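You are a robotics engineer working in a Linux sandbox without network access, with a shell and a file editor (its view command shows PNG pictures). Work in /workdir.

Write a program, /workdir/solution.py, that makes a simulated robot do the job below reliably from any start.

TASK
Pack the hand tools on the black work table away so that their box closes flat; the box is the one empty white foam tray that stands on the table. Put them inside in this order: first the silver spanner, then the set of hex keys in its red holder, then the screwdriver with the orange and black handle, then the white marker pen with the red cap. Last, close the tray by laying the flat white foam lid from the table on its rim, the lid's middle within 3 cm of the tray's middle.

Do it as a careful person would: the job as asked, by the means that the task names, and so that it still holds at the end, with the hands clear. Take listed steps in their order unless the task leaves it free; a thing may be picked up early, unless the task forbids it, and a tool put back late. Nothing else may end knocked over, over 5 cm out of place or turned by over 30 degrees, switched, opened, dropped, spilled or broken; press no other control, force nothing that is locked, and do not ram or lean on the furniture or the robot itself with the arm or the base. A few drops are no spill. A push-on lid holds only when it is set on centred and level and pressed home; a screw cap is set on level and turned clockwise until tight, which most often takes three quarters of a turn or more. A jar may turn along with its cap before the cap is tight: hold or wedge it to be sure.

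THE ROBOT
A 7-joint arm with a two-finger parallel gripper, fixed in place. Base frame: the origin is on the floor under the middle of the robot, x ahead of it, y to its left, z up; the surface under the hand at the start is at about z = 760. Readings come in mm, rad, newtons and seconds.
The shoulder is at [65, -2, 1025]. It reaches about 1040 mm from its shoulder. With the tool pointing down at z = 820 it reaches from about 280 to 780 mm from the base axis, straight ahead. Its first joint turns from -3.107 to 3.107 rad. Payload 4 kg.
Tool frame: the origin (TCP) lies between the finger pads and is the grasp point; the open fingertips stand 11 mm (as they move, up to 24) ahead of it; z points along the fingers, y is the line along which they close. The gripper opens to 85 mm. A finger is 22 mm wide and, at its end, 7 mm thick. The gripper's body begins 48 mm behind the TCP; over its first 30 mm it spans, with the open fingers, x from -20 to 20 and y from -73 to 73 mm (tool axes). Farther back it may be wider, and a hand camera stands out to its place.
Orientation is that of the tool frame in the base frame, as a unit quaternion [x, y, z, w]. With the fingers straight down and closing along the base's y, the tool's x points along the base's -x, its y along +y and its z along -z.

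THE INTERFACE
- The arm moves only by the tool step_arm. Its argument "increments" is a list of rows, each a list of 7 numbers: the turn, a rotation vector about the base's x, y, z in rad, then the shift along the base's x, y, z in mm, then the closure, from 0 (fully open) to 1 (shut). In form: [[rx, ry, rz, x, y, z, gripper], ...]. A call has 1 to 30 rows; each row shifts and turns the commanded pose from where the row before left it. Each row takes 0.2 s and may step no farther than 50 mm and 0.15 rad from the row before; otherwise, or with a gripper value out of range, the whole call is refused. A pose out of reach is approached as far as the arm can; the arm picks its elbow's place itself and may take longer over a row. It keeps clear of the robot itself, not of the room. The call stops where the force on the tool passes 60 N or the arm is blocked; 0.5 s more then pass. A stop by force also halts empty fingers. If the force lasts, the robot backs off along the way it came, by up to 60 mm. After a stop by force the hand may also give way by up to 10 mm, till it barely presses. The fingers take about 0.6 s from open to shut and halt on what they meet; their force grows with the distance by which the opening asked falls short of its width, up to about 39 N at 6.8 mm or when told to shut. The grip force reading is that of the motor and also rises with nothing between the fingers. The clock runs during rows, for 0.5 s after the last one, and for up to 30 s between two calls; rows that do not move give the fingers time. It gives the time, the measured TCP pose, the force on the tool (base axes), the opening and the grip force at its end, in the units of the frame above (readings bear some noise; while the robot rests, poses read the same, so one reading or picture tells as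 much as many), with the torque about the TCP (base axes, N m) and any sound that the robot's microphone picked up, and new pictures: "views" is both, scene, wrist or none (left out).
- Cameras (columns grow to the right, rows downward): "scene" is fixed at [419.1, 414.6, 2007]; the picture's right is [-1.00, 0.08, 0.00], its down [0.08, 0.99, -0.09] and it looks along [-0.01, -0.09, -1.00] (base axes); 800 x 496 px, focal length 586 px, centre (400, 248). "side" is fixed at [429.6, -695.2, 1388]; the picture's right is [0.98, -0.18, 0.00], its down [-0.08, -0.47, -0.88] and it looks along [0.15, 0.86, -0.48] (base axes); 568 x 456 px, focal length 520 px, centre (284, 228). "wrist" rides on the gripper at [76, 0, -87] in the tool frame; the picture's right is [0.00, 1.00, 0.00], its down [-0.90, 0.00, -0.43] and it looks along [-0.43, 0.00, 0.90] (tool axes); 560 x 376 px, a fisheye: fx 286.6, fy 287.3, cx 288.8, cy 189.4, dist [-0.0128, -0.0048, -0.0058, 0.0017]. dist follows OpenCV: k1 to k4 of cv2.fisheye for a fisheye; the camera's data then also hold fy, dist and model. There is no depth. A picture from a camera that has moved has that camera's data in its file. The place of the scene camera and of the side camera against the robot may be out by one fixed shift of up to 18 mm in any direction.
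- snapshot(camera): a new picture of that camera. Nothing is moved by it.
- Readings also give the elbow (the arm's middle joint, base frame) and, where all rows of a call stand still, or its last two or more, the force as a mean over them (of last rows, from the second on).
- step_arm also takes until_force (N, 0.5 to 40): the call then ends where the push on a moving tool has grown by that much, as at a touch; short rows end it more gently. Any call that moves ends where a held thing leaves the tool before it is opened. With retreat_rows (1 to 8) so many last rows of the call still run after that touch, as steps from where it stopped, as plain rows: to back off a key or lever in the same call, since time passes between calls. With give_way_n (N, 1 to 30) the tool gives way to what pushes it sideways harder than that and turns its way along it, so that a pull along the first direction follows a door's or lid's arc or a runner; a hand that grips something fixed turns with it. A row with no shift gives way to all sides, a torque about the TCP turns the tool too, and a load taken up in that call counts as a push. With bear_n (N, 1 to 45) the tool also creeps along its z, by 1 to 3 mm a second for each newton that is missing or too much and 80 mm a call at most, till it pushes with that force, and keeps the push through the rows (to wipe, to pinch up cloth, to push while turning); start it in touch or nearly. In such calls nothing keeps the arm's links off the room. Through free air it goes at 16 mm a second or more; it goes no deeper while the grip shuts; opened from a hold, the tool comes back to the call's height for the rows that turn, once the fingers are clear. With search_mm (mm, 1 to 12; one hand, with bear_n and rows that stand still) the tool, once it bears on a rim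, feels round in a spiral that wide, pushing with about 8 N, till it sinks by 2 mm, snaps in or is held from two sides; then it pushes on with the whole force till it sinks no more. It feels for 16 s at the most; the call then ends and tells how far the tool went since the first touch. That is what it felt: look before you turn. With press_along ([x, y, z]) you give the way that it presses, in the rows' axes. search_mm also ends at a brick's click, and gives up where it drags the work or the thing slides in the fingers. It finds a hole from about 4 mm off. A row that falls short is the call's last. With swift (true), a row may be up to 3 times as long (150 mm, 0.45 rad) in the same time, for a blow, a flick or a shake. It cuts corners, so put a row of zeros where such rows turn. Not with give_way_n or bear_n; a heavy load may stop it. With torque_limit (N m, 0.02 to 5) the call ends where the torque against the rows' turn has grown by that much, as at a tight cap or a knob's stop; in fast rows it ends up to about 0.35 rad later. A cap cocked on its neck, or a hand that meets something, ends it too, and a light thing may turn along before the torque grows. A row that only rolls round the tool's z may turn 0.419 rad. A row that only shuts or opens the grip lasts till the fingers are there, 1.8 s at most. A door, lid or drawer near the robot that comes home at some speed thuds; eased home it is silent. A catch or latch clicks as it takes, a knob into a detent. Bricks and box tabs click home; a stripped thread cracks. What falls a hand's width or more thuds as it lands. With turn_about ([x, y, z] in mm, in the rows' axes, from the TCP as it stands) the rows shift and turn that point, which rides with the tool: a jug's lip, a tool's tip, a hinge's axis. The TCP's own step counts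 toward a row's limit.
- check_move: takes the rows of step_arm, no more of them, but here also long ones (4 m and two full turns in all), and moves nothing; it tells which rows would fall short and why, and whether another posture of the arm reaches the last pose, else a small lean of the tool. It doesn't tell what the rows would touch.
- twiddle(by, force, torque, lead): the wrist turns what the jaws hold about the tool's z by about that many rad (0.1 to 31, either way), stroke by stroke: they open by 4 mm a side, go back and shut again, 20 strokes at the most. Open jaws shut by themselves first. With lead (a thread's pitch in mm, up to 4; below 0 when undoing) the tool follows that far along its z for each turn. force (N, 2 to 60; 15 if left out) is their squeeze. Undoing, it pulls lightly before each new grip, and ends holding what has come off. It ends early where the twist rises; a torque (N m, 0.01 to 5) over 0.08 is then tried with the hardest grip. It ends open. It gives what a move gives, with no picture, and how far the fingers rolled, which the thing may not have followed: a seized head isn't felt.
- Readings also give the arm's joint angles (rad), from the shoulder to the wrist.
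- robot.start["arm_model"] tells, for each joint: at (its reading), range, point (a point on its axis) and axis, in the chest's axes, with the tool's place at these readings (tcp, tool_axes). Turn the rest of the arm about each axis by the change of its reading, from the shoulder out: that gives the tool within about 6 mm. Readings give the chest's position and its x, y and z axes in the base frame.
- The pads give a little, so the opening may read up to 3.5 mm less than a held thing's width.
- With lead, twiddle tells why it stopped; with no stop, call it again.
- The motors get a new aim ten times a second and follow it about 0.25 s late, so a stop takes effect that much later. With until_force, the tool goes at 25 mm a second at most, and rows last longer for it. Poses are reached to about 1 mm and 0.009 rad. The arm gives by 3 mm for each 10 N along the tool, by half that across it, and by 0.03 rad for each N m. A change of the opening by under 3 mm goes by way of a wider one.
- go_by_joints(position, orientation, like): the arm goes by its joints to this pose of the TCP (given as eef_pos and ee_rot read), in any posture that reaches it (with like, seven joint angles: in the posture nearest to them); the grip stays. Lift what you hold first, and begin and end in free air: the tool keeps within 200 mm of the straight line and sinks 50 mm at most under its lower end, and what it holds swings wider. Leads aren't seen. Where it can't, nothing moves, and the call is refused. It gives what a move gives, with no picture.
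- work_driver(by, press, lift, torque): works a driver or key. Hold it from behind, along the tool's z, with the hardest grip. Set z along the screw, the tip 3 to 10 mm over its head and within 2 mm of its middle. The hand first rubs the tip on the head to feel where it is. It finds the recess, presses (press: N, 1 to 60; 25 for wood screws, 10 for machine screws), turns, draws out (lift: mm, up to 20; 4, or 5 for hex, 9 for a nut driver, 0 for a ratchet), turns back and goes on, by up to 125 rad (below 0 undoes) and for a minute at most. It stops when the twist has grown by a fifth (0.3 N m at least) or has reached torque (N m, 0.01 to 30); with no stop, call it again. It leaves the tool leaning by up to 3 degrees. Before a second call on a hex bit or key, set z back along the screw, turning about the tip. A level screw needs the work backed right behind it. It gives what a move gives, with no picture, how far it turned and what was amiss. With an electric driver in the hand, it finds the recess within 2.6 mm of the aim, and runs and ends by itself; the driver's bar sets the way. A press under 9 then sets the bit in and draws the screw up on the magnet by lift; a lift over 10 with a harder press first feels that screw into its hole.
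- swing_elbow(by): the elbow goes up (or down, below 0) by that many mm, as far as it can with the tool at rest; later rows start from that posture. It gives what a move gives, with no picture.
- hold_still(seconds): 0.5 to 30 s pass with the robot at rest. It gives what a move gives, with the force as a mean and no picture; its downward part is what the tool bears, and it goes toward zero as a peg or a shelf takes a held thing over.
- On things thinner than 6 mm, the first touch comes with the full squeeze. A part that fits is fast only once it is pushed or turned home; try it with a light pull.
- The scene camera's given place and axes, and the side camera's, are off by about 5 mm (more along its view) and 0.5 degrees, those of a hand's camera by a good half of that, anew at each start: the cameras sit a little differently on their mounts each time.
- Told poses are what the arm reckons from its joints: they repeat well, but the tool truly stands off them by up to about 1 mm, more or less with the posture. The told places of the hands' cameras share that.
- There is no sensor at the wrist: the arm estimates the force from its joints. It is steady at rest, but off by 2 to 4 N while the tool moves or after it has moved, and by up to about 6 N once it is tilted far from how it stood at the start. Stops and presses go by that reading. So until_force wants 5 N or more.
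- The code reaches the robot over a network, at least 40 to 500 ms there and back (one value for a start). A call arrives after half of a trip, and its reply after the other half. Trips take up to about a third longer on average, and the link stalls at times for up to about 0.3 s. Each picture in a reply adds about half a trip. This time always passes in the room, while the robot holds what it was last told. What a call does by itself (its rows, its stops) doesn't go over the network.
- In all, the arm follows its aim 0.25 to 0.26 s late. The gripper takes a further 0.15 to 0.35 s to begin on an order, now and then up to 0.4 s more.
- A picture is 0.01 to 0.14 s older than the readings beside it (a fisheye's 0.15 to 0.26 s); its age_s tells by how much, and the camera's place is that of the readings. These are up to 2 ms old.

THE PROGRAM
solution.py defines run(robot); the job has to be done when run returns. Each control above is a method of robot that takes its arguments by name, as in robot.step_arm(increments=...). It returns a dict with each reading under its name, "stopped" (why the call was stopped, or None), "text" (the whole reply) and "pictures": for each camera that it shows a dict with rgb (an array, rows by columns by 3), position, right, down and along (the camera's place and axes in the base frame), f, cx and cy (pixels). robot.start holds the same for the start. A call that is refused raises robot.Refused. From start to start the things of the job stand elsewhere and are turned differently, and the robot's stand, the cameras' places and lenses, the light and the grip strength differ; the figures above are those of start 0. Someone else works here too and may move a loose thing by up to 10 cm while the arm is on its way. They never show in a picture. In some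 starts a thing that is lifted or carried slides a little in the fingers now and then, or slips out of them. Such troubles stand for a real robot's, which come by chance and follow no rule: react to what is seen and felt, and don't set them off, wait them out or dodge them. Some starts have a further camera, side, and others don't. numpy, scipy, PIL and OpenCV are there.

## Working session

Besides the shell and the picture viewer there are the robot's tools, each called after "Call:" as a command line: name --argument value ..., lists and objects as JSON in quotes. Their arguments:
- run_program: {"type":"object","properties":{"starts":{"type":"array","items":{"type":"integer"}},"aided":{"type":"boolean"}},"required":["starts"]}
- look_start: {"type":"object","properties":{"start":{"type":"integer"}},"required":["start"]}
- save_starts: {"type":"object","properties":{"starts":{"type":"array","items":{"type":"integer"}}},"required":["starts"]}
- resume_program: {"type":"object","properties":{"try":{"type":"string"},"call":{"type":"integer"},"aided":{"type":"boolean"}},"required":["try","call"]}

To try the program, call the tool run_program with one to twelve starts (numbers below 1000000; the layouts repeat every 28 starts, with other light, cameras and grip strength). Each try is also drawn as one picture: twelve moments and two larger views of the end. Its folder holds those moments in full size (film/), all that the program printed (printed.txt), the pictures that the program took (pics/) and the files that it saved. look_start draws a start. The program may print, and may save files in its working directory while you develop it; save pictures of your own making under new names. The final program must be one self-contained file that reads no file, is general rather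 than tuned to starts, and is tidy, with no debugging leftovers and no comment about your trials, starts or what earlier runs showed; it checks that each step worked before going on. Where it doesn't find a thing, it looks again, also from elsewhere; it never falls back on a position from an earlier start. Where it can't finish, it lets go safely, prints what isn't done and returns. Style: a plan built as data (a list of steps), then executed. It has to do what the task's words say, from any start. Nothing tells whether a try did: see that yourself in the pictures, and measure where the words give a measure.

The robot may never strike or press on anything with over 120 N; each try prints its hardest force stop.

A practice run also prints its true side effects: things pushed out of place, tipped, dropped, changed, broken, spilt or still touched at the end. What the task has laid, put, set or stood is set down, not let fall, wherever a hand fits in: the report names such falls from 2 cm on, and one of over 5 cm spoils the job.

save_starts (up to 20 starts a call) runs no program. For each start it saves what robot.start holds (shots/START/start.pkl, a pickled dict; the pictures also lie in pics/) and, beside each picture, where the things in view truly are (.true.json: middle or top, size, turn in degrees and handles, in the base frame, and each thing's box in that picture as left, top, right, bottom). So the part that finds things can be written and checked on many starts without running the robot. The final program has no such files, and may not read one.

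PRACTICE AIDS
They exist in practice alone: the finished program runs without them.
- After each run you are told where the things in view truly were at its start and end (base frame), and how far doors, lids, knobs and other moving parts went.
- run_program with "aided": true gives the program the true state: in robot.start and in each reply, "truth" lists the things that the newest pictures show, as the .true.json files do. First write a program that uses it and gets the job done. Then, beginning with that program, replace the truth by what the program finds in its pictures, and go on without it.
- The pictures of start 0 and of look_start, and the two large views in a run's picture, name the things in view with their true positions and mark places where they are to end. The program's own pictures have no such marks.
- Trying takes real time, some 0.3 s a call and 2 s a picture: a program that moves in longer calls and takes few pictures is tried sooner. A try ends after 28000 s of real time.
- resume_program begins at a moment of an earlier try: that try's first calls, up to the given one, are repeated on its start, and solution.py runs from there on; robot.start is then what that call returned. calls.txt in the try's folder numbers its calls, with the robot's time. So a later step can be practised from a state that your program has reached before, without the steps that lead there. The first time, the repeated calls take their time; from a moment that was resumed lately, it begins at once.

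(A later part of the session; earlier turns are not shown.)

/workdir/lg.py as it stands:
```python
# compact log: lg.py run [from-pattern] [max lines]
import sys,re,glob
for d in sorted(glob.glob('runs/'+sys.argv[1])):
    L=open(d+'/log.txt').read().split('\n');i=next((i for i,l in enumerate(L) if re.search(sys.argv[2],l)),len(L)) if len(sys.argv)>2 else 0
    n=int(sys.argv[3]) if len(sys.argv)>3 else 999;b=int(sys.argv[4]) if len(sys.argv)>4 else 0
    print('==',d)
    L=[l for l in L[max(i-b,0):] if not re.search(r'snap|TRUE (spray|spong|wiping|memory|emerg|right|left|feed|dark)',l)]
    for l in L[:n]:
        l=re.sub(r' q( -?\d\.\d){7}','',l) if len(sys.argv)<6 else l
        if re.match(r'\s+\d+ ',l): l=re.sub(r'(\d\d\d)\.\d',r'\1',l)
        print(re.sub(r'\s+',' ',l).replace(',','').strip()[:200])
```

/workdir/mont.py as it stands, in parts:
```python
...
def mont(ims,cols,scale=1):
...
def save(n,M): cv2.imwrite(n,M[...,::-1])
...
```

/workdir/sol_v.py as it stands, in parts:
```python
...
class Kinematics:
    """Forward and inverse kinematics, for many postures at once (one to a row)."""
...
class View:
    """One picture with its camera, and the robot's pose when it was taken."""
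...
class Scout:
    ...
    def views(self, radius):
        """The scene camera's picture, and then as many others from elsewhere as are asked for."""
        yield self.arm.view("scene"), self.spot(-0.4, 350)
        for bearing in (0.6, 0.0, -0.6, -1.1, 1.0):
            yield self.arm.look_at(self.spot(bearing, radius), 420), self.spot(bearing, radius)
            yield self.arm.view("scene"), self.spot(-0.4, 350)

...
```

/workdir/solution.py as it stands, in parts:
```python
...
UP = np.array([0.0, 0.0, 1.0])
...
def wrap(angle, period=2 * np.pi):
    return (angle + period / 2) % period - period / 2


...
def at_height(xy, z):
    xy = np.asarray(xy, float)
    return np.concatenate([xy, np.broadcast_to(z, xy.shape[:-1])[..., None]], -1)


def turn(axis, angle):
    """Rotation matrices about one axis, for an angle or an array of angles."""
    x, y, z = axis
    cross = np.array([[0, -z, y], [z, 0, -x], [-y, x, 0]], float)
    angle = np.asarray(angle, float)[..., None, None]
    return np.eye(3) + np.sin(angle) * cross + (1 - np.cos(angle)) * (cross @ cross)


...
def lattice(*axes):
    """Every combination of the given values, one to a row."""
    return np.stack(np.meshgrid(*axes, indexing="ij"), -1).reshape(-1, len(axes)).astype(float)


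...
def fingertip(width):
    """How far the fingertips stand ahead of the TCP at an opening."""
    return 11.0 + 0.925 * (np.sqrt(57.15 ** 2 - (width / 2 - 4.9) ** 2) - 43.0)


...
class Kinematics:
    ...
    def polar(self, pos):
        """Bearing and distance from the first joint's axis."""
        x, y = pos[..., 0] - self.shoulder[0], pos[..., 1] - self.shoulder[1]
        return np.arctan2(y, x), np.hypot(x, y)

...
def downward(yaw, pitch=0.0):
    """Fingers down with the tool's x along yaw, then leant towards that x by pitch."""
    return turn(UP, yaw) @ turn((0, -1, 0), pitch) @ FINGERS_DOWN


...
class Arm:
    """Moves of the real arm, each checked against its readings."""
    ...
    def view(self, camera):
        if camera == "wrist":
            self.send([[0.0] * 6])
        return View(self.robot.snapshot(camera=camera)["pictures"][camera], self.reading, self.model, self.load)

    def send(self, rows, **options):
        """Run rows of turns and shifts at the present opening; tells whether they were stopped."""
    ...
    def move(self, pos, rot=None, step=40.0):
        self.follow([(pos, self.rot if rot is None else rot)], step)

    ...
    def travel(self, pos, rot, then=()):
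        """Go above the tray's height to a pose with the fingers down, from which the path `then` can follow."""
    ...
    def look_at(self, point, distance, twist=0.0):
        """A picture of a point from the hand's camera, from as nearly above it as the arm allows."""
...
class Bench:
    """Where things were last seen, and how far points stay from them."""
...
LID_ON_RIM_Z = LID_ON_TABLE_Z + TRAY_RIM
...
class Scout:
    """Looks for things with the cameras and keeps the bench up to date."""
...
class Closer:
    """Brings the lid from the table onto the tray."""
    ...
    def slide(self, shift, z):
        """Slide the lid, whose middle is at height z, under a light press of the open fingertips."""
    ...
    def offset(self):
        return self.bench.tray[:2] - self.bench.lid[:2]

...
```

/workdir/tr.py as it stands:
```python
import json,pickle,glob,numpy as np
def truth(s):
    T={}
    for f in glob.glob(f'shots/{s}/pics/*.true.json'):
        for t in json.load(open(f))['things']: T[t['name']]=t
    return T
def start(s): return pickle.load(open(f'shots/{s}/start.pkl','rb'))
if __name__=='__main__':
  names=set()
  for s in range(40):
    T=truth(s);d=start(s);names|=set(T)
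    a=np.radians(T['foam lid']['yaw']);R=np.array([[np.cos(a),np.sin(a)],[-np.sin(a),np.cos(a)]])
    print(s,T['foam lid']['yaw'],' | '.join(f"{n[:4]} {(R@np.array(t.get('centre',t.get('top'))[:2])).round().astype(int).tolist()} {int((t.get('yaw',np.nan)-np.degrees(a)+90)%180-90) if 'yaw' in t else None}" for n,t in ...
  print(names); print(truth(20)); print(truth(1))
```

```bash
cd /workdir && python3 lg.py 009_start3 'STEP lay' 110
```

```text
== runs/009_start3
STEP lay the lid on the tray
109 step 19 192 [732 -46.9 1083] F [0 -2 1] w 85.2 0
110 step 1 193 [732 -46.0 1083] F [1 -1 0] w 85.2 0
foam [775.91 -49.87 2.36] 0.9836358 1.0 0.005512630566954613
LIDPLAN 3.865933147731143 [461.37 70.07] [-117. 123.5 5.02] 961.3478419124333 106.81853796566772 [-1.07 1.22 -0.29 1.03 2.09 -1.8 0.66]
113 step 5 203 [775 -50.6 934] F [0 -1 0] w 85.2 0
114 step 5 205 [776 -49.8 819] F [0 -1 0] w 85.2 0
116 step 21 uf 209 [776 -49.9 798] F [-1 -1 0] w 85.2 0 stopped in row 16: the force on the tool changed by as much as was ask
117 step 2 210 [776 -50.3 798] F [-1 -1 4] w 85.2 0
118 step 21 215 [626 -29.7 798] F [1 -2 6] w 85.2 0
TRUE foam lid [625 -30 773 -45 0]
119 step 2 216 [625 -28.5 824] F [-1 -2 -1] w 85.2 0
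TRUE foam lid [623 -30 773 -45 0]
120 step 3 218 [624 -28.9 935] F [-1 -2 0] w 85.2 0
121 step 5 220 [582 -27.1 1084] F [0 0 -1] w 85.2 0
122 step 1 220 [582 -27.5 1084] F [-1 0 0] w 85.2 0
foam [624.12 -29.27 2.36] 0.9833194 1.0 0.005987443495541811
LIDPLAN 1.7783462050642527 [462.16 69.93] [-57. 123.5 5.16] 952.5272462507314 94.1133597601574 [-1.18 1.23 -0.55 1.15 2.35 -1.73 -2.5 ]
125 go_b 0 241 [531 -202 984] F [0 0 -2] w 85.2 0
126 step 4 242 [531 -202 879] F [0 -1 -2] w 58.4 0
128 step 6 245 [530 -202 772] F [0 0 -1] w 58.4 0
130 step 14 uf 249 [577 -156 772] F [0 0 -1] w 58.4 0
131 step 3 251 [576 -156 772] F [0 0 -1] w 25.2 10
132 step 26 257 [658 176 951] F [-1 -1 -2] w 25.2 10
TRUE foam lid [769 253 951 -80 1]
133 swin 0 259 [658 175 952] F [-2 -1 -3] w 25.2 10
134 step 9 262 [619 341 951] F [-1 -2 -3] w 25.2 10
TRUE foam lid [746 389 950 -94 1]
135 swin 0 263 [620 341 952] F [-1 -2 -1] w 25.2 9
136 step 9 266 [540 490 952] F [-2 -2 -3] w 25.2 10
TRUE foam lid [675 503 951 -109 0]
137 swin 0 267 [541 489 952] F [-1 -2 -2] w 25.2 10
138 step 9 270 [441 614 952] F [-2 -1 -2] w 25.2 10
TRUE foam lid [574 593 953 -124 0]
tray moved False
140 step 18 uf 275 [441 613 883] F [-2 -1 -1] w 25.2 10
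TRUE foam lid [574 592 883 -124 0]
141 step 3 277 [441 613 883] F [-2 -1 -1] w 44.9 0
142 step 5 278 [401 641 883] F [-1 -2 -2] w 44.9 0
143 step 6 280 [401 639 1003] F [-2 -2 -2] w 44.9 0
144 step 1 282 [401 640 1025] F [-1 -1 -2] w 84.8 0
145 go_b 0 291 [411 356 1045] F [0 -1 -1] w 84.8 0
146 step 7 294 [560 509 1128] F [-1 -2 -1] w 84.8 0
147 step 1 295 [560 509 1128] F [-1 -1 -1] w 84.8 0
lift 8.711305144136903
stack [572.83 592.81 0.97] [582.12 589.62 0.97] 0.963302752293578 0.005279676057398319
STEP centre the lid
150 go_b 0 301 [387 378 1045] F [-1 -1 0] w 84.8 0
151 step 10 304 [573 593 947] F [0 -1 1] w 84.8 0
152 step 1 305 [573 592 929] F [0 -2 0] w 84.8 0
154 step 21 uf 309 [572 592 909] F [-1 -2 1] w 84.8 0 stopped in row 15: the force on the tool changed by as much as was ask
155 step 2 310 [572 593 909] F [-2 -2 4] w 85.2 1
156 step 5 312 [580 591 909] F [-3 -2 2] w 85.2 2
TRUE foam lid [579 592 882 -125 0]
157 step 2 313 [581 589 935] F [0 -1 0] w 84.8 0
158 step 7 315 [528 530 1129] F [-1 -1 -1] w 84.8 0
159 step 1 316 [529 529 1129] F [-1 -1 0] w 84.8 0
lift 7.179025881528777
stack [578.64 593.09 0.96] [573.72 576.41 0.97] 0.9714285714285714 0.005119679030030966
162 go_b 0 320 [389 376 1045] F [0 -2 -1] w 84.8 0
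163 step 10 323 [579 593 947] F [0 -2 0] w 84.8 0
164 step 1 324 [578 592 929] F [0 -1 -1] w 84.8 0
166 step 21 uf 329 [578 593 909] F [1 -1 2] w 84.8 1 stopped in row 16: the force on the tool changed by as much as was ask
167 step 2 330 [578 593 908] F [0 -2 5] w 85.2 1
168 step 5 331 [573 577 909] F [0 0 4] w 85.5 1
TRUE foam lid [574 578 882 -126 0]
169 step 2 333 [573 575 934] F [-1 -1 -1] w 84.8 0
170 step 7 335 [526 523 1131] F [0 -1 0] w 84.8 0
171 step 1 336 [526 523 1131] F [-1 -1 0] w 84.8 0
lift 8.094403793453337
stack [572.61 577.24 0.94] [573.72 576.41 0.97] 0.9121951219512195 0.00508745014667511
```

```bash
cd /workdir && grep -h "stack\|SETB" runs/009_start0/log.txt; cat > t3.py <<'E'
from sol_v import *;from vw import views;from mont import *;from tr import start
k=Kinematics(start(0));ims=[]
for d,i in(('009_start3',-6),('009_start0',-2)):
    n,c,p,r,T=views('runs/'+d)[i];v=View(p,r,k)
    ims+=[p['rgb'],np.dstack([v.white*255,v.white*255,(1-v.clear)*255]).astype(np.uint8)]
save('v/a.png',mont(ims,2,.9))
E
python3 t3.py
```

```text
stack [497.28 537.85   2.36] [506.32 546.89   2.36] 0.9556650246305419 0.0045286864042282104
stack [504.9  545.97   2.35] [529.44 545.85   2.43] 0.8497854077253219 0.00408860994502902
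stack [524.99 545.8    2.36] [538.54 571.56   2.36] 0.9863636363636363 0.004525631666183472
stack [525.44 546.96   2.36] [537.42 573.97   2.36] 0.9863013698630136 0.0040950835682451725
stack [525.98 548.91   2.35] [536.68 577.02   2.36] 0.9863636363636363 0.004360836930572987
stack [526.18 549.74   2.35] [537.29 578.27   2.35] 1.0 0.004232556559145451
```

View /workdir/v/a.png

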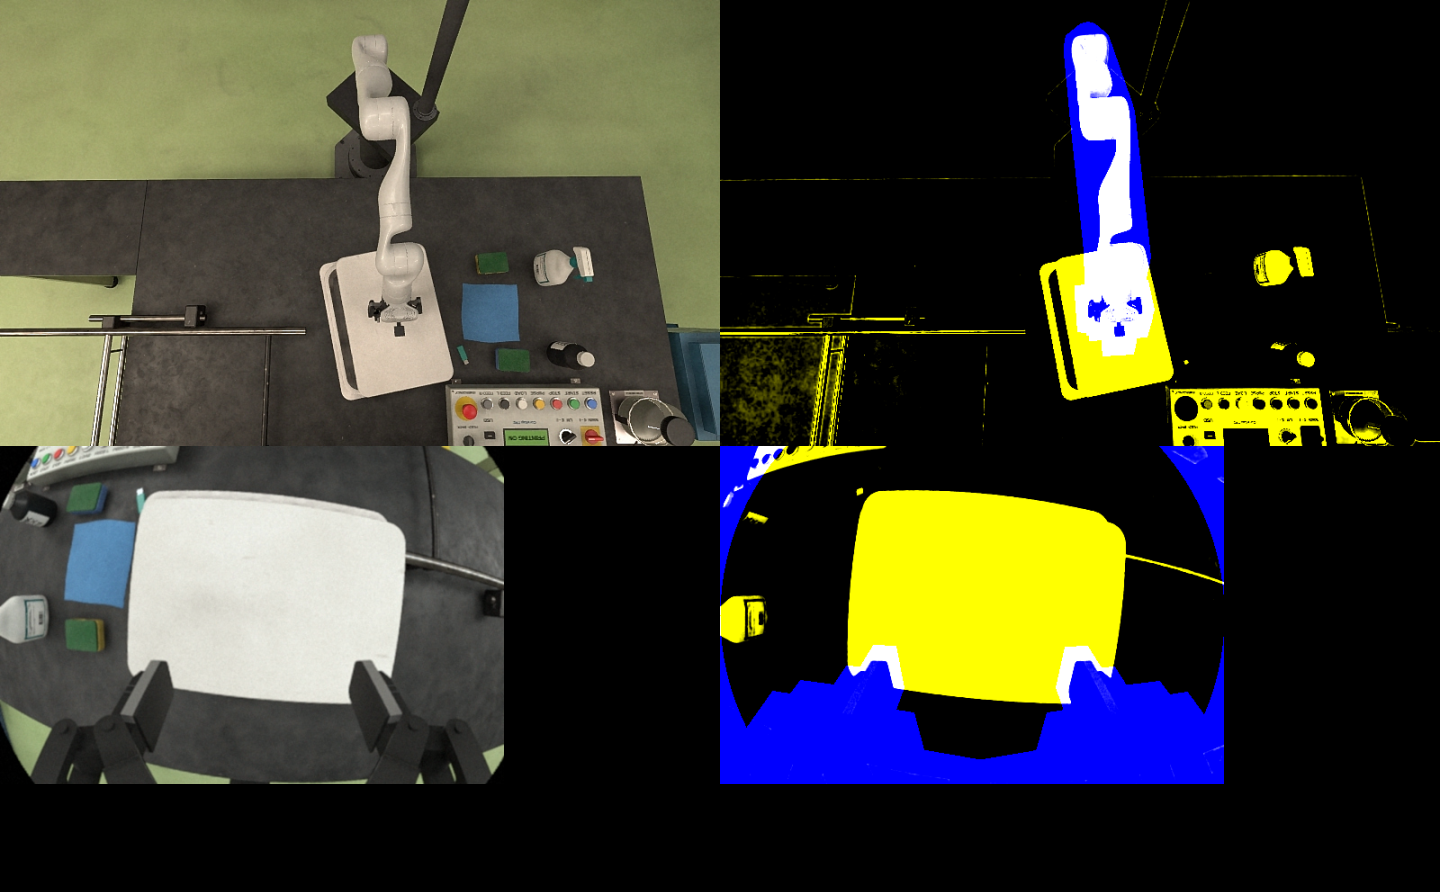

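```bash
cd /workdir && python3 lg.py 009_start0 'STEP centre' 70 12 | grep -v "go_b\|step 1 \|lift" | cut -c1-90; python3 -c "
from tr import *
T=truth(0)
for n in ('foam lid','white tray','rim of the white tray'):print(T[n])"; grep -h "goal" -r start0/pics/*.json | head -c 600
```

```text
== runs/009_start0
TRUE foam lid [496 539 883 -45 0]
141 step 3 244 [385 475 882] F [2 1 -1] w 44.4 0
142 step 5 246 [351 440 883] F [2 1 0] w 44.4 0
143 step 6 248 [351 440 1004] F [2 0 0] w 44.4 0
146 step 7 261 [492 524 1133] F [1 1 1] w 85.1 0
stack [497.28 537.85 2.36] [506.32 546.89 2.36] 0.9556650246305419 0.0045286864042282104
STEP centre the lid
151 step 7 267 [497 538 948] F [2 -1 1] w 85.1 0
154 step 20 uf 272 [497 538 909] F [0 1 2] w 85.1 0 stopped in row 14: the force on the to
155 step 2 273 [496 537 908] F [0 0 6] w 85.1 0
156 step 5 274 [505 546 908] F [0 -2 6] w 85.6 1
TRUE foam lid [504 546 882 -45 0]
157 step 2 275 [505 546 934] F [0 -1 0] w 85.1 0
158 step 7 277 [478 512 1137] F [1 1 -1] w 85.1 0
stack [504.9 545.97 2.35] [529.44 545.85 2.43] 0.8497854077253219 0.00408860994502902
163 step 7 284 [505 546 946] F [-1 -2 0] w 85.1 0
166 step 21 uf 288 [505 546 909] F [0 -1 1] w 85.1 0 stopped in row 15: the force on the t
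167 step 2 289 [505 546 909] F [-2 -2 6] w 85.1 1
168 step 6 291 [527 546 908] F [-2 -2 6] w 85.6 0
TRUE foam lid [523 547 882 -45 0]
169 step 2 292 [529 545 934] F [1 0 1] w 85.1 0
170 step 7 294 [495 505 1135] F [0 -1 -1] w 85.1 0
stack [524.99 545.8 2.36] [538.54 571.56 2.36] 0.9863636363636363 0.004525631666183472
175 step 8 300 [524 546 946] F [0 0 0] w 85.1 0
178 step 20 uf 305 [525 545 909] F [1 -1 1] w 85.1 0 stopped in row 13: the force on the t
179 step 2 306 [525 545 909] F [0 -2 5] w 85.1 0
180 step 7 308 [537 570 908] F [-2 -2 7] w 85.1 0
181 step 2 309 [537 571 935] F [0 0 0] w 85.1 0
182 step 7 311 [499 524 1133] F [1 0 -1] w 85.1 0
stack [525.44 546.96 2.36] [537.42 573.97 2.36] 0.9863013698630136 0.0040950835682451725
187 step 8 317 [526 547 947] F [0 -2 1] w 85.1 0
190 step 21 uf 321 [524 547 909] F [1 -1 2] w 85.1 0 stopped in row 14: the force on the t
191 step 2 322 [524 546 909] F [1 -2 6] w 85.1 0
192 step 7 324 [536 573 909] F [0 -4 6] w 85.6 0
TRUE spanner [610 592 785 -45 1]
TRUE hex key set [580 527 795 -74 0]
TRUE cross screwd [525 548 796 -74 0]
TRUE marker pen [440 655 791 45 90]
TRUE foam lid [525 549 882 -45 0]
TRUE rim of the w [532 576 870 -44 0]
193 step 2 326 [536 573 936] F [-1 0 -1] w 85.1 0
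194 step 7 328 [497 525 1133] F [2 -1 1] w 85.1 0
stack [525.98 548.91 2.35] [536.68 577.02 2.36] 0.9863636363636363 0.004360836930572987
199 step 8 335 [526 548 947] F [0 -1 0] w 85.1 0
202 step 20 uf 339 [526 548 909] F [-1 -2 3] w 85.1 0 stopped in row 12: the force on the 
203 step 2 340 [526 548 909] F [-1 -3 5] w 85.6 0
204 step 7 342 [536 576 909] F [-1 -5 6] w 85.1 0
205 step 2 344 [536 576 937] F [0 1 0] w 85.1 0
{'name': 'foam lid', 'centre': [700.0, -52.0, 773.0], 'size': [400.0, 275.0, 26.0], 'yaw': -45.0, 'tilt': 0, 'foot_top_z': [760.0, 785.0], 'box': [145, 0, 357, 199]}
{'name': 'white tray', 'centre': [530.0, 573.0, 815.0], 'size': [400.0, 275.0, 110.0], 'yaw': -45.0, 'tilt': 0, 'foot_top_z': [760.0, 870.0], 'box': [230, 272, 468, 496]}
{'name': 'rim of the white tray', 'top': [530.0, 573.0, 870.0], 'size': [400.0, 275.0], 'yaw': -44.0}
```

```bash
cd /workdir && sed -n '146,149p' runs/009_start0/calls.txt | cut -c1-100; cat > x1.py <<'E'
def run(robot):
    a=Arm(robot);T=robot.T;b=Bench();sc=Scout(a,b);c=Closer(a,b,sc);sc.check_lid_unmoved=lambda z:None
    a.view('scene')
    P=lambda t:np.array([t[0],t[1],np.radians(t[3])])
    for i in range(2):
        b.tray=P(T['rim of the white tray']);b.lid=P(T['foam lid']);d=c.offset();n=np.linalg.norm(d)
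        if n<5:break
        b.lid[:2]=b.tray[:2]-d/n*112
        c.slide(d,LID_ON_RIM_Z);a.look_at(at_height(b.tray[:2],880),360)
E
cat >> src/z_dev.py <<'E'
_kin=Kinematics.__init__
def _k(self,start):
    if 'arm_model' not in start: start=KSTART
    _kin(self,start)
Kinematics.__init__=_k
E
python3 -c "
from tr import *
d=start(0);print('KSTART=',{k:d[k] for k in('arm_model','chest position')})" >> src/z_dev.py
cat src/[a-i]_*.py x1.py src/z_dev.py > solution.py
```

```text
146 261.3 s step_arm
147 262.1 s step_arm
148 262.1 s snapshot
149 262.9 s snapshot
```

Call:
resume_program --try "009_start0" --call 147 --aided true

```text
start 0: the program ran to its end; ended at 278 s after 11 calls; force stops 0; side effects: none; picture: runs/010_start0/film.png
truly, at the start (base frame, mm): spanner middle [138.0, 565.0, 764.0], turned -134.0 degrees; tray near top [530.0, 573.0, 781.0], turned -45.0 degrees; hex key set middle [257.0, 354.0, 774.0], turned -151.0 degrees; cross screwdriver middle [430.0, 311.0, 775.0], turned -118.0 degrees; marker pen middle [558.0, 205.0, 769.0], turned -30.0 degrees; foam lid middle [700.0, -52.0, 773.0], turned -45.0 degrees; rim of the white tray top [530.0, 573.0, 870.0], turned -44.0 degrees; white tray middle [530.0, 573.0, 815.0], turned -45.0 degrees
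truly, at the end (base frame, mm): spanner middle [609.0, 590.0, 785.0], turned -45.0 degrees; hex key set middle [578.0, 525.0, 795.0], turned -74.0 degrees; cross screwdriver middle [524.0, 546.0, 796.0], turned -74.0 degrees; marker pen middle [438.0, 652.0, 791.0], turned 45.0 degrees; foam lid middle [527.0, 571.0, 883.0], turned -45.0 degrees; rim of the white tray top [531.0, 573.0, 870.0], turned -44.0 degrees; white tray middle [531.0, 573.0, 815.0], turned -45.0 degrees
truly, parts that move: spray bottle trigger turns from 0 (shut) to 20 (open) degrees: -0 at the start, -0 to -0 on the way, -0 at the end; emergency stop slides from 0 (shut) to 8 (open) mm: 0 at the start, 0 to 0 on the way, 0 at the end; right feed button slides from 0 (shut) to 4 (open) mm: -0 at the start, -0 to -0 on the way, -0 at the end; feed direction switch turns from 0 (shut) to 60 (open) degrees: 0 at the start, 0 to 0 on the way, 0 at the end; left feed button slides from 0 (shut) to 4 (open) mm: -0 at the start, -0 to -0 on the way, -0 at the end; load button slides from 0 (shut) to 4 (open) mm: -0 at the start, -0 to -0 on the way, -0 at the end
```

Call:
resume_program --try "009_start3" --call 147 --aided true

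```text
start 3: the program ran to its end; ended at 334 s after 21 calls; force stops 0; side effects: none; picture: runs/011_start3/film.png
truly, at the start (base frame, mm): spanner middle [126.0, 529.0, 764.0], turned 116.0 degrees; tray near top [618.0, 566.0, 781.0], turned 56.0 degrees; hex key set middle [249.0, 399.0, 774.0], turned 51.0 degrees; cross screwdriver middle [387.0, 334.0, 775.0], turned -78.0 degrees; marker pen middle [708.0, 256.0, 769.0], turned -152.0 degrees; foam lid middle [775.0, -51.0, 773.0], turned -45.0 degrees; rim of the white tray top [618.0, 566.0, 870.0], turned 58.0 degrees
truly, at the end (base frame, mm): spanner middle [630.0, 494.0, 785.0], turned 56.0 degrees; hex key set middle [579.0, 525.0, 795.0], turned 36.0 degrees; cross screwdriver middle [575.0, 603.0, 796.0], turned -134.0 degrees; marker pen middle [685.0, 623.0, 790.0], turned -153.0 degrees; foam lid middle [585.0, 588.0, 883.0], turned -124.0 degrees; rim of the white tray top [619.0, 566.0, 870.0], turned 58.0 degrees; white tray middle [619.0, 566.0, 815.0], turned 56.0 degrees
truly, parts that move: spray bottle trigger turns from 0 (shut) to 20 (open) degrees: -0 at the start, -0 to -0 on the way, -0 at the end; emergency stop slides from 0 (shut) to 8 (open) mm: 0 at the start, 0 to 0 on the way, 0 at the end; right feed button slides from 0 (shut) to 4 (open) mm: -0 at the start, -0 to -0 on the way, -0 at the end; feed direction switch turns from 0 (shut) to 60 (open) degrees: 0 at the start, 0 to 0 on the way, 0 at the end; left feed button slides from 0 (shut) to 4 (open) mm: -0 at the start, -0 to -0 on the way, -0 at the end; load button slides from 0 (shut) to 4 (open) mm: -0 at the start, -0 to -0 on the way, -0 at the end; dark guide wheel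 turns from 0 (shut) to 360 (open) degrees: 0 at the start, 0 to 0 on the way, 0 at the end
```

```bash
cd /workdir && python3 lg.py '01[01]*' uf 14 | cut -c1-80
```

```text
== runs/010_start0
5 step 21 uf 270 [450 493 907] F [-1 -1 2] w 85.1 0 stopped in row 14: the force
6 step 2 271 [450 493 907] F [-2 -2 6] w 85.1 1
7 step 9 274 [484 527 907] F [0 -3 9] w 85.1 0
TRUE foam lid [527 571 882 -45 0]
8 step 2 275 [484 527 933] F [-3 -1 1] w 85.1 0
9 step 6 276 [490 525 1131] F [0 -1 0] w 85.1 0
10 step 1 277 [490 525 1131] F [0 -1 1] w 85.1 0

== runs/011_start3
5 step 21 uf 305 [523 626 909] F [0 -2 2] w 85.2 0 stopped in row 15: the force 
6 step 2 306 [523 626 909] F [-1 -3 4] w 85.2 1
7 step 9 309 [566 599 909] F [-3 -1 4] w 85.5 1
TRUE foam lid [577 593 882 -124 0]
8 step 2 310 [566 597 935] F [0 -1 0] w 85.2 0
9 step 7 312 [562 509 1125] F [0 -2 -1] w 85.2 0
10 step 1 313 [562 510 1125] F [0 -2 -1] w 85.2 0
12 go_b 0 316 [357 401 1045] F [0 -1 1] w 85.2 0
13 step 10 320 [524 627 947] F [-1 0 -1] w 85.2 0
TRUE load button [485 1030 839 0 0]
14 step 1 322 [524 627 927] F [0 -2 0] w 85.2 0
15 step 20 uf 325 [524 628 909] F [0 -2 2] w 85.2 0 stopped in row 14: the force
16 step 2 326 [524 628 909] F [-1 -2 4] w 85.2 1
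17 step 9 329 [565 601 909] F [-2 -1 4] w 85.5 0
```

```bash
cd /workdir && cat > x1.py <<'E'
def run(robot):
    a=Arm(robot);T=robot.T;b=Bench();sc=Scout(a,b);c=Closer(a,b,sc);k=a.model
    a.view('scene')
    P=lambda t:np.array([t[0],t[1],np.radians(t[3])])
    b.tray=P(T['rim of the white tray']);b.lid=P(T['foam lid']);d=c.offset();n=np.linalg.norm(d);u=d/n
    p=at_height(b.lid[:2]-u*(137.5+11+15),874+11+8)
    be=k.polar(p)[0];yaw=be+wrap(np.arctan2(u[1],u[0])-be,np.pi)
    rot=turn(UP,be)@turn((0,-1,0),0.35 if k.polar(p)[1]>650 else 0)@downward(yaw-be)
    a.opening=40 if k.polar(p)[1]>650 else 85
    p[2]=873-(lattice([-11,11],[-a.opening/2-7,a.opening/2+7],[fingertip(a.opening)])@rot[2]).min()
    a.travel(p+50*UP,rot);a.move(p,rot,15)
    for i in range(6):
        a.send([[0,0,0,*(u*(n+15)/18),0]]*3)
    a.move(a.pos-at_height(u*10,0.));a.look_at(at_height(b.tray[:2],880),360)
E
cat src/[a-i]_*.py x1.py src/z_dev.py > solution.py
```

```text
(no output)
```

Call:
resume_program --try "009_start0" --call 147 --aided true

```text
start 0: the program ran to its end; ended at 279 s after 15 calls; force stops 0; side effects: none; picture: runs/012_start0/film.png
truly, at the start (base frame, mm): spanner middle [138.0, 565.0, 764.0], turned -134.0 degrees; tray near top [530.0, 573.0, 781.0], turned -45.0 degrees; hex key set middle [257.0, 354.0, 774.0], turned -151.0 degrees; cross screwdriver middle [430.0, 311.0, 775.0], turned -118.0 degrees; marker pen middle [558.0, 205.0, 769.0], turned -30.0 degrees; foam lid middle [700.0, -52.0, 773.0], turned -45.0 degrees; rim of the white tray top [530.0, 573.0, 870.0], turned -44.0 degrees; white tray middle [530.0, 573.0, 815.0], turned -45.0 degrees
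truly, at the end (base frame, mm): foam lid middle [530.0, 573.0, 883.0], turned -45.0 degrees; rim of the white tray top [530.0, 573.0, 870.0], turned -44.0 degrees; white tray middle [530.0, 573.0, 815.0], turned -45.0 degrees
```

Call:
resume_program --try "009_start3" --call 147 --aided true

```text
start 3: the program ran to its end; ended at 321 s after 15 calls; force stops 0; side effects: none; picture: runs/013_start3/film.png
truly, at the start (base frame, mm): spanner middle [126.0, 529.0, 764.0], turned 116.0 degrees; tray near top [618.0, 566.0, 781.0], turned 56.0 degrees; hex key set middle [249.0, 399.0, 774.0], turned 51.0 degrees; cross screwdriver middle [387.0, 334.0, 775.0], turned -78.0 degrees; marker pen middle [708.0, 256.0, 769.0], turned -152.0 degrees; foam lid middle [775.0, -51.0, 773.0], turned -45.0 degrees; rim of the white tray top [618.0, 566.0, 870.0], turned 58.0 degrees
truly, at the end (base frame, mm): cross screwdriver middle [574.0, 603.0, 796.0], turned -134.0 degrees; foam lid middle [619.0, 570.0, 883.0], turned -122.0 degrees; rim of the white tray top [618.0, 566.0, 870.0], turned 58.0 degrees; white tray middle [618.0, 566.0, 815.0], turned 56.0 degrees
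truly, parts that move: emergency stop slides from 0 (shut) to 8 (open) mm: 0 at the start, 0 to 0 on the way, 0 at the end; right feed button slides from 0 (shut) to 4 (open) mm: -0 at the start, -0 to -0 on the way, -0 at the end; left feed button slides from 0 (shut) to 4 (open) mm: -0 at the start, -0 to -0 on the way, -0 at the end; spray bottle trigger turns from 0 (shut) to 20 (open) degrees: -0 at the start, -0 to -0 on the way, -0 at the end; load button slides from 0 (shut) to 4 (open) mm: -0 at the start, -0 to -0 on the way, -0 at the end; feed direction switch turns from 0 (shut) to 60 (open) degrees: 0 at the start, 0 to 0 on the way, 0 at the end; purge button slides from 0 (shut) to 4 (open) mm: -0 at the start, -0 to -0 on the way, -0 at the end
```

```bash
cd /workdir && python3 lg.py '01[23]*' 'step 3 ' 18 | grep -v "TRUE [shcm]" | cut -c1-80
```

```text
== runs/012_start0
5 step 3 268 [388 431 884] F [0 0 1] w 85.1 0
6 step 3 270 [395 437 884] F [-1 -1 1] w 85.1 0
TRUE foam lid [500 543 883 -45 0]
7 step 3 271 [403 445 885] F [0 0 2] w 85.1 0
TRUE foam lid [507 550 883 -45 0]
8 step 3 272 [410 453 884] F [-1 -1 1] w 85.1 0
TRUE foam lid [515 558 883 -45 0]
9 step 3 273 [418 460 885] F [0 -1 1] w 85.1 0
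TRUE foam lid [523 566 883 -45 0]
10 step 3 274 [425 467 885] F [1 0 0] w 85.1 0
TRUE foam lid [530 573 883 -45 0]
11 step 1 275 [418 461 884] F [0 -1 -2] w 85.1 0
12 step 2 276 [418 461 935] F [-1 -2 -2] w 85.1 0
13 step 7 278 [491 525 1130] F [-1 0 1] w 85.1 0
14 step 1 279 [491 525 1131] F [-1 -1 1] w 85.1 0

== runs/013_start3
5 step 3 305 [445 675 904] F [0 -2 0] w 40.4 0
6 step 3 306 [454 669 904] F [0 -1 -1] w 40.4 0
TRUE foam lid [581 591 883 -123 0]
7 step 3 308 [464 663 903] F [0 -1 0] w 40.4 0
TRUE foam lid [591 585 883 -123 0]
8 step 3 309 [473 658 903] F [-1 -1 -1] w 40.4 0
TRUE foam lid [600 580 883 -123 0]
9 step 3 310 [482 651 904] F [0 0 0] w 40.4 0
TRUE foam lid [610 575 883 -122 0]
10 step 3 312 [491 645 904] F [0 -2 -1] w 40.4 0
TRUE foam lid [619 570 883 -122 0]
11 step 1 313 [483 651 903] F [0 -1 0] w 40.4 0
12 step 1 314 [483 651 935] F [-1 -1 0] w 40.4 0
13 step 22 319 [562 508 1127] F [0 -2 0] w 85.2 0
14 step 1 320 [562 508 1126] F [0 -1 -1] w 85.2 0
```

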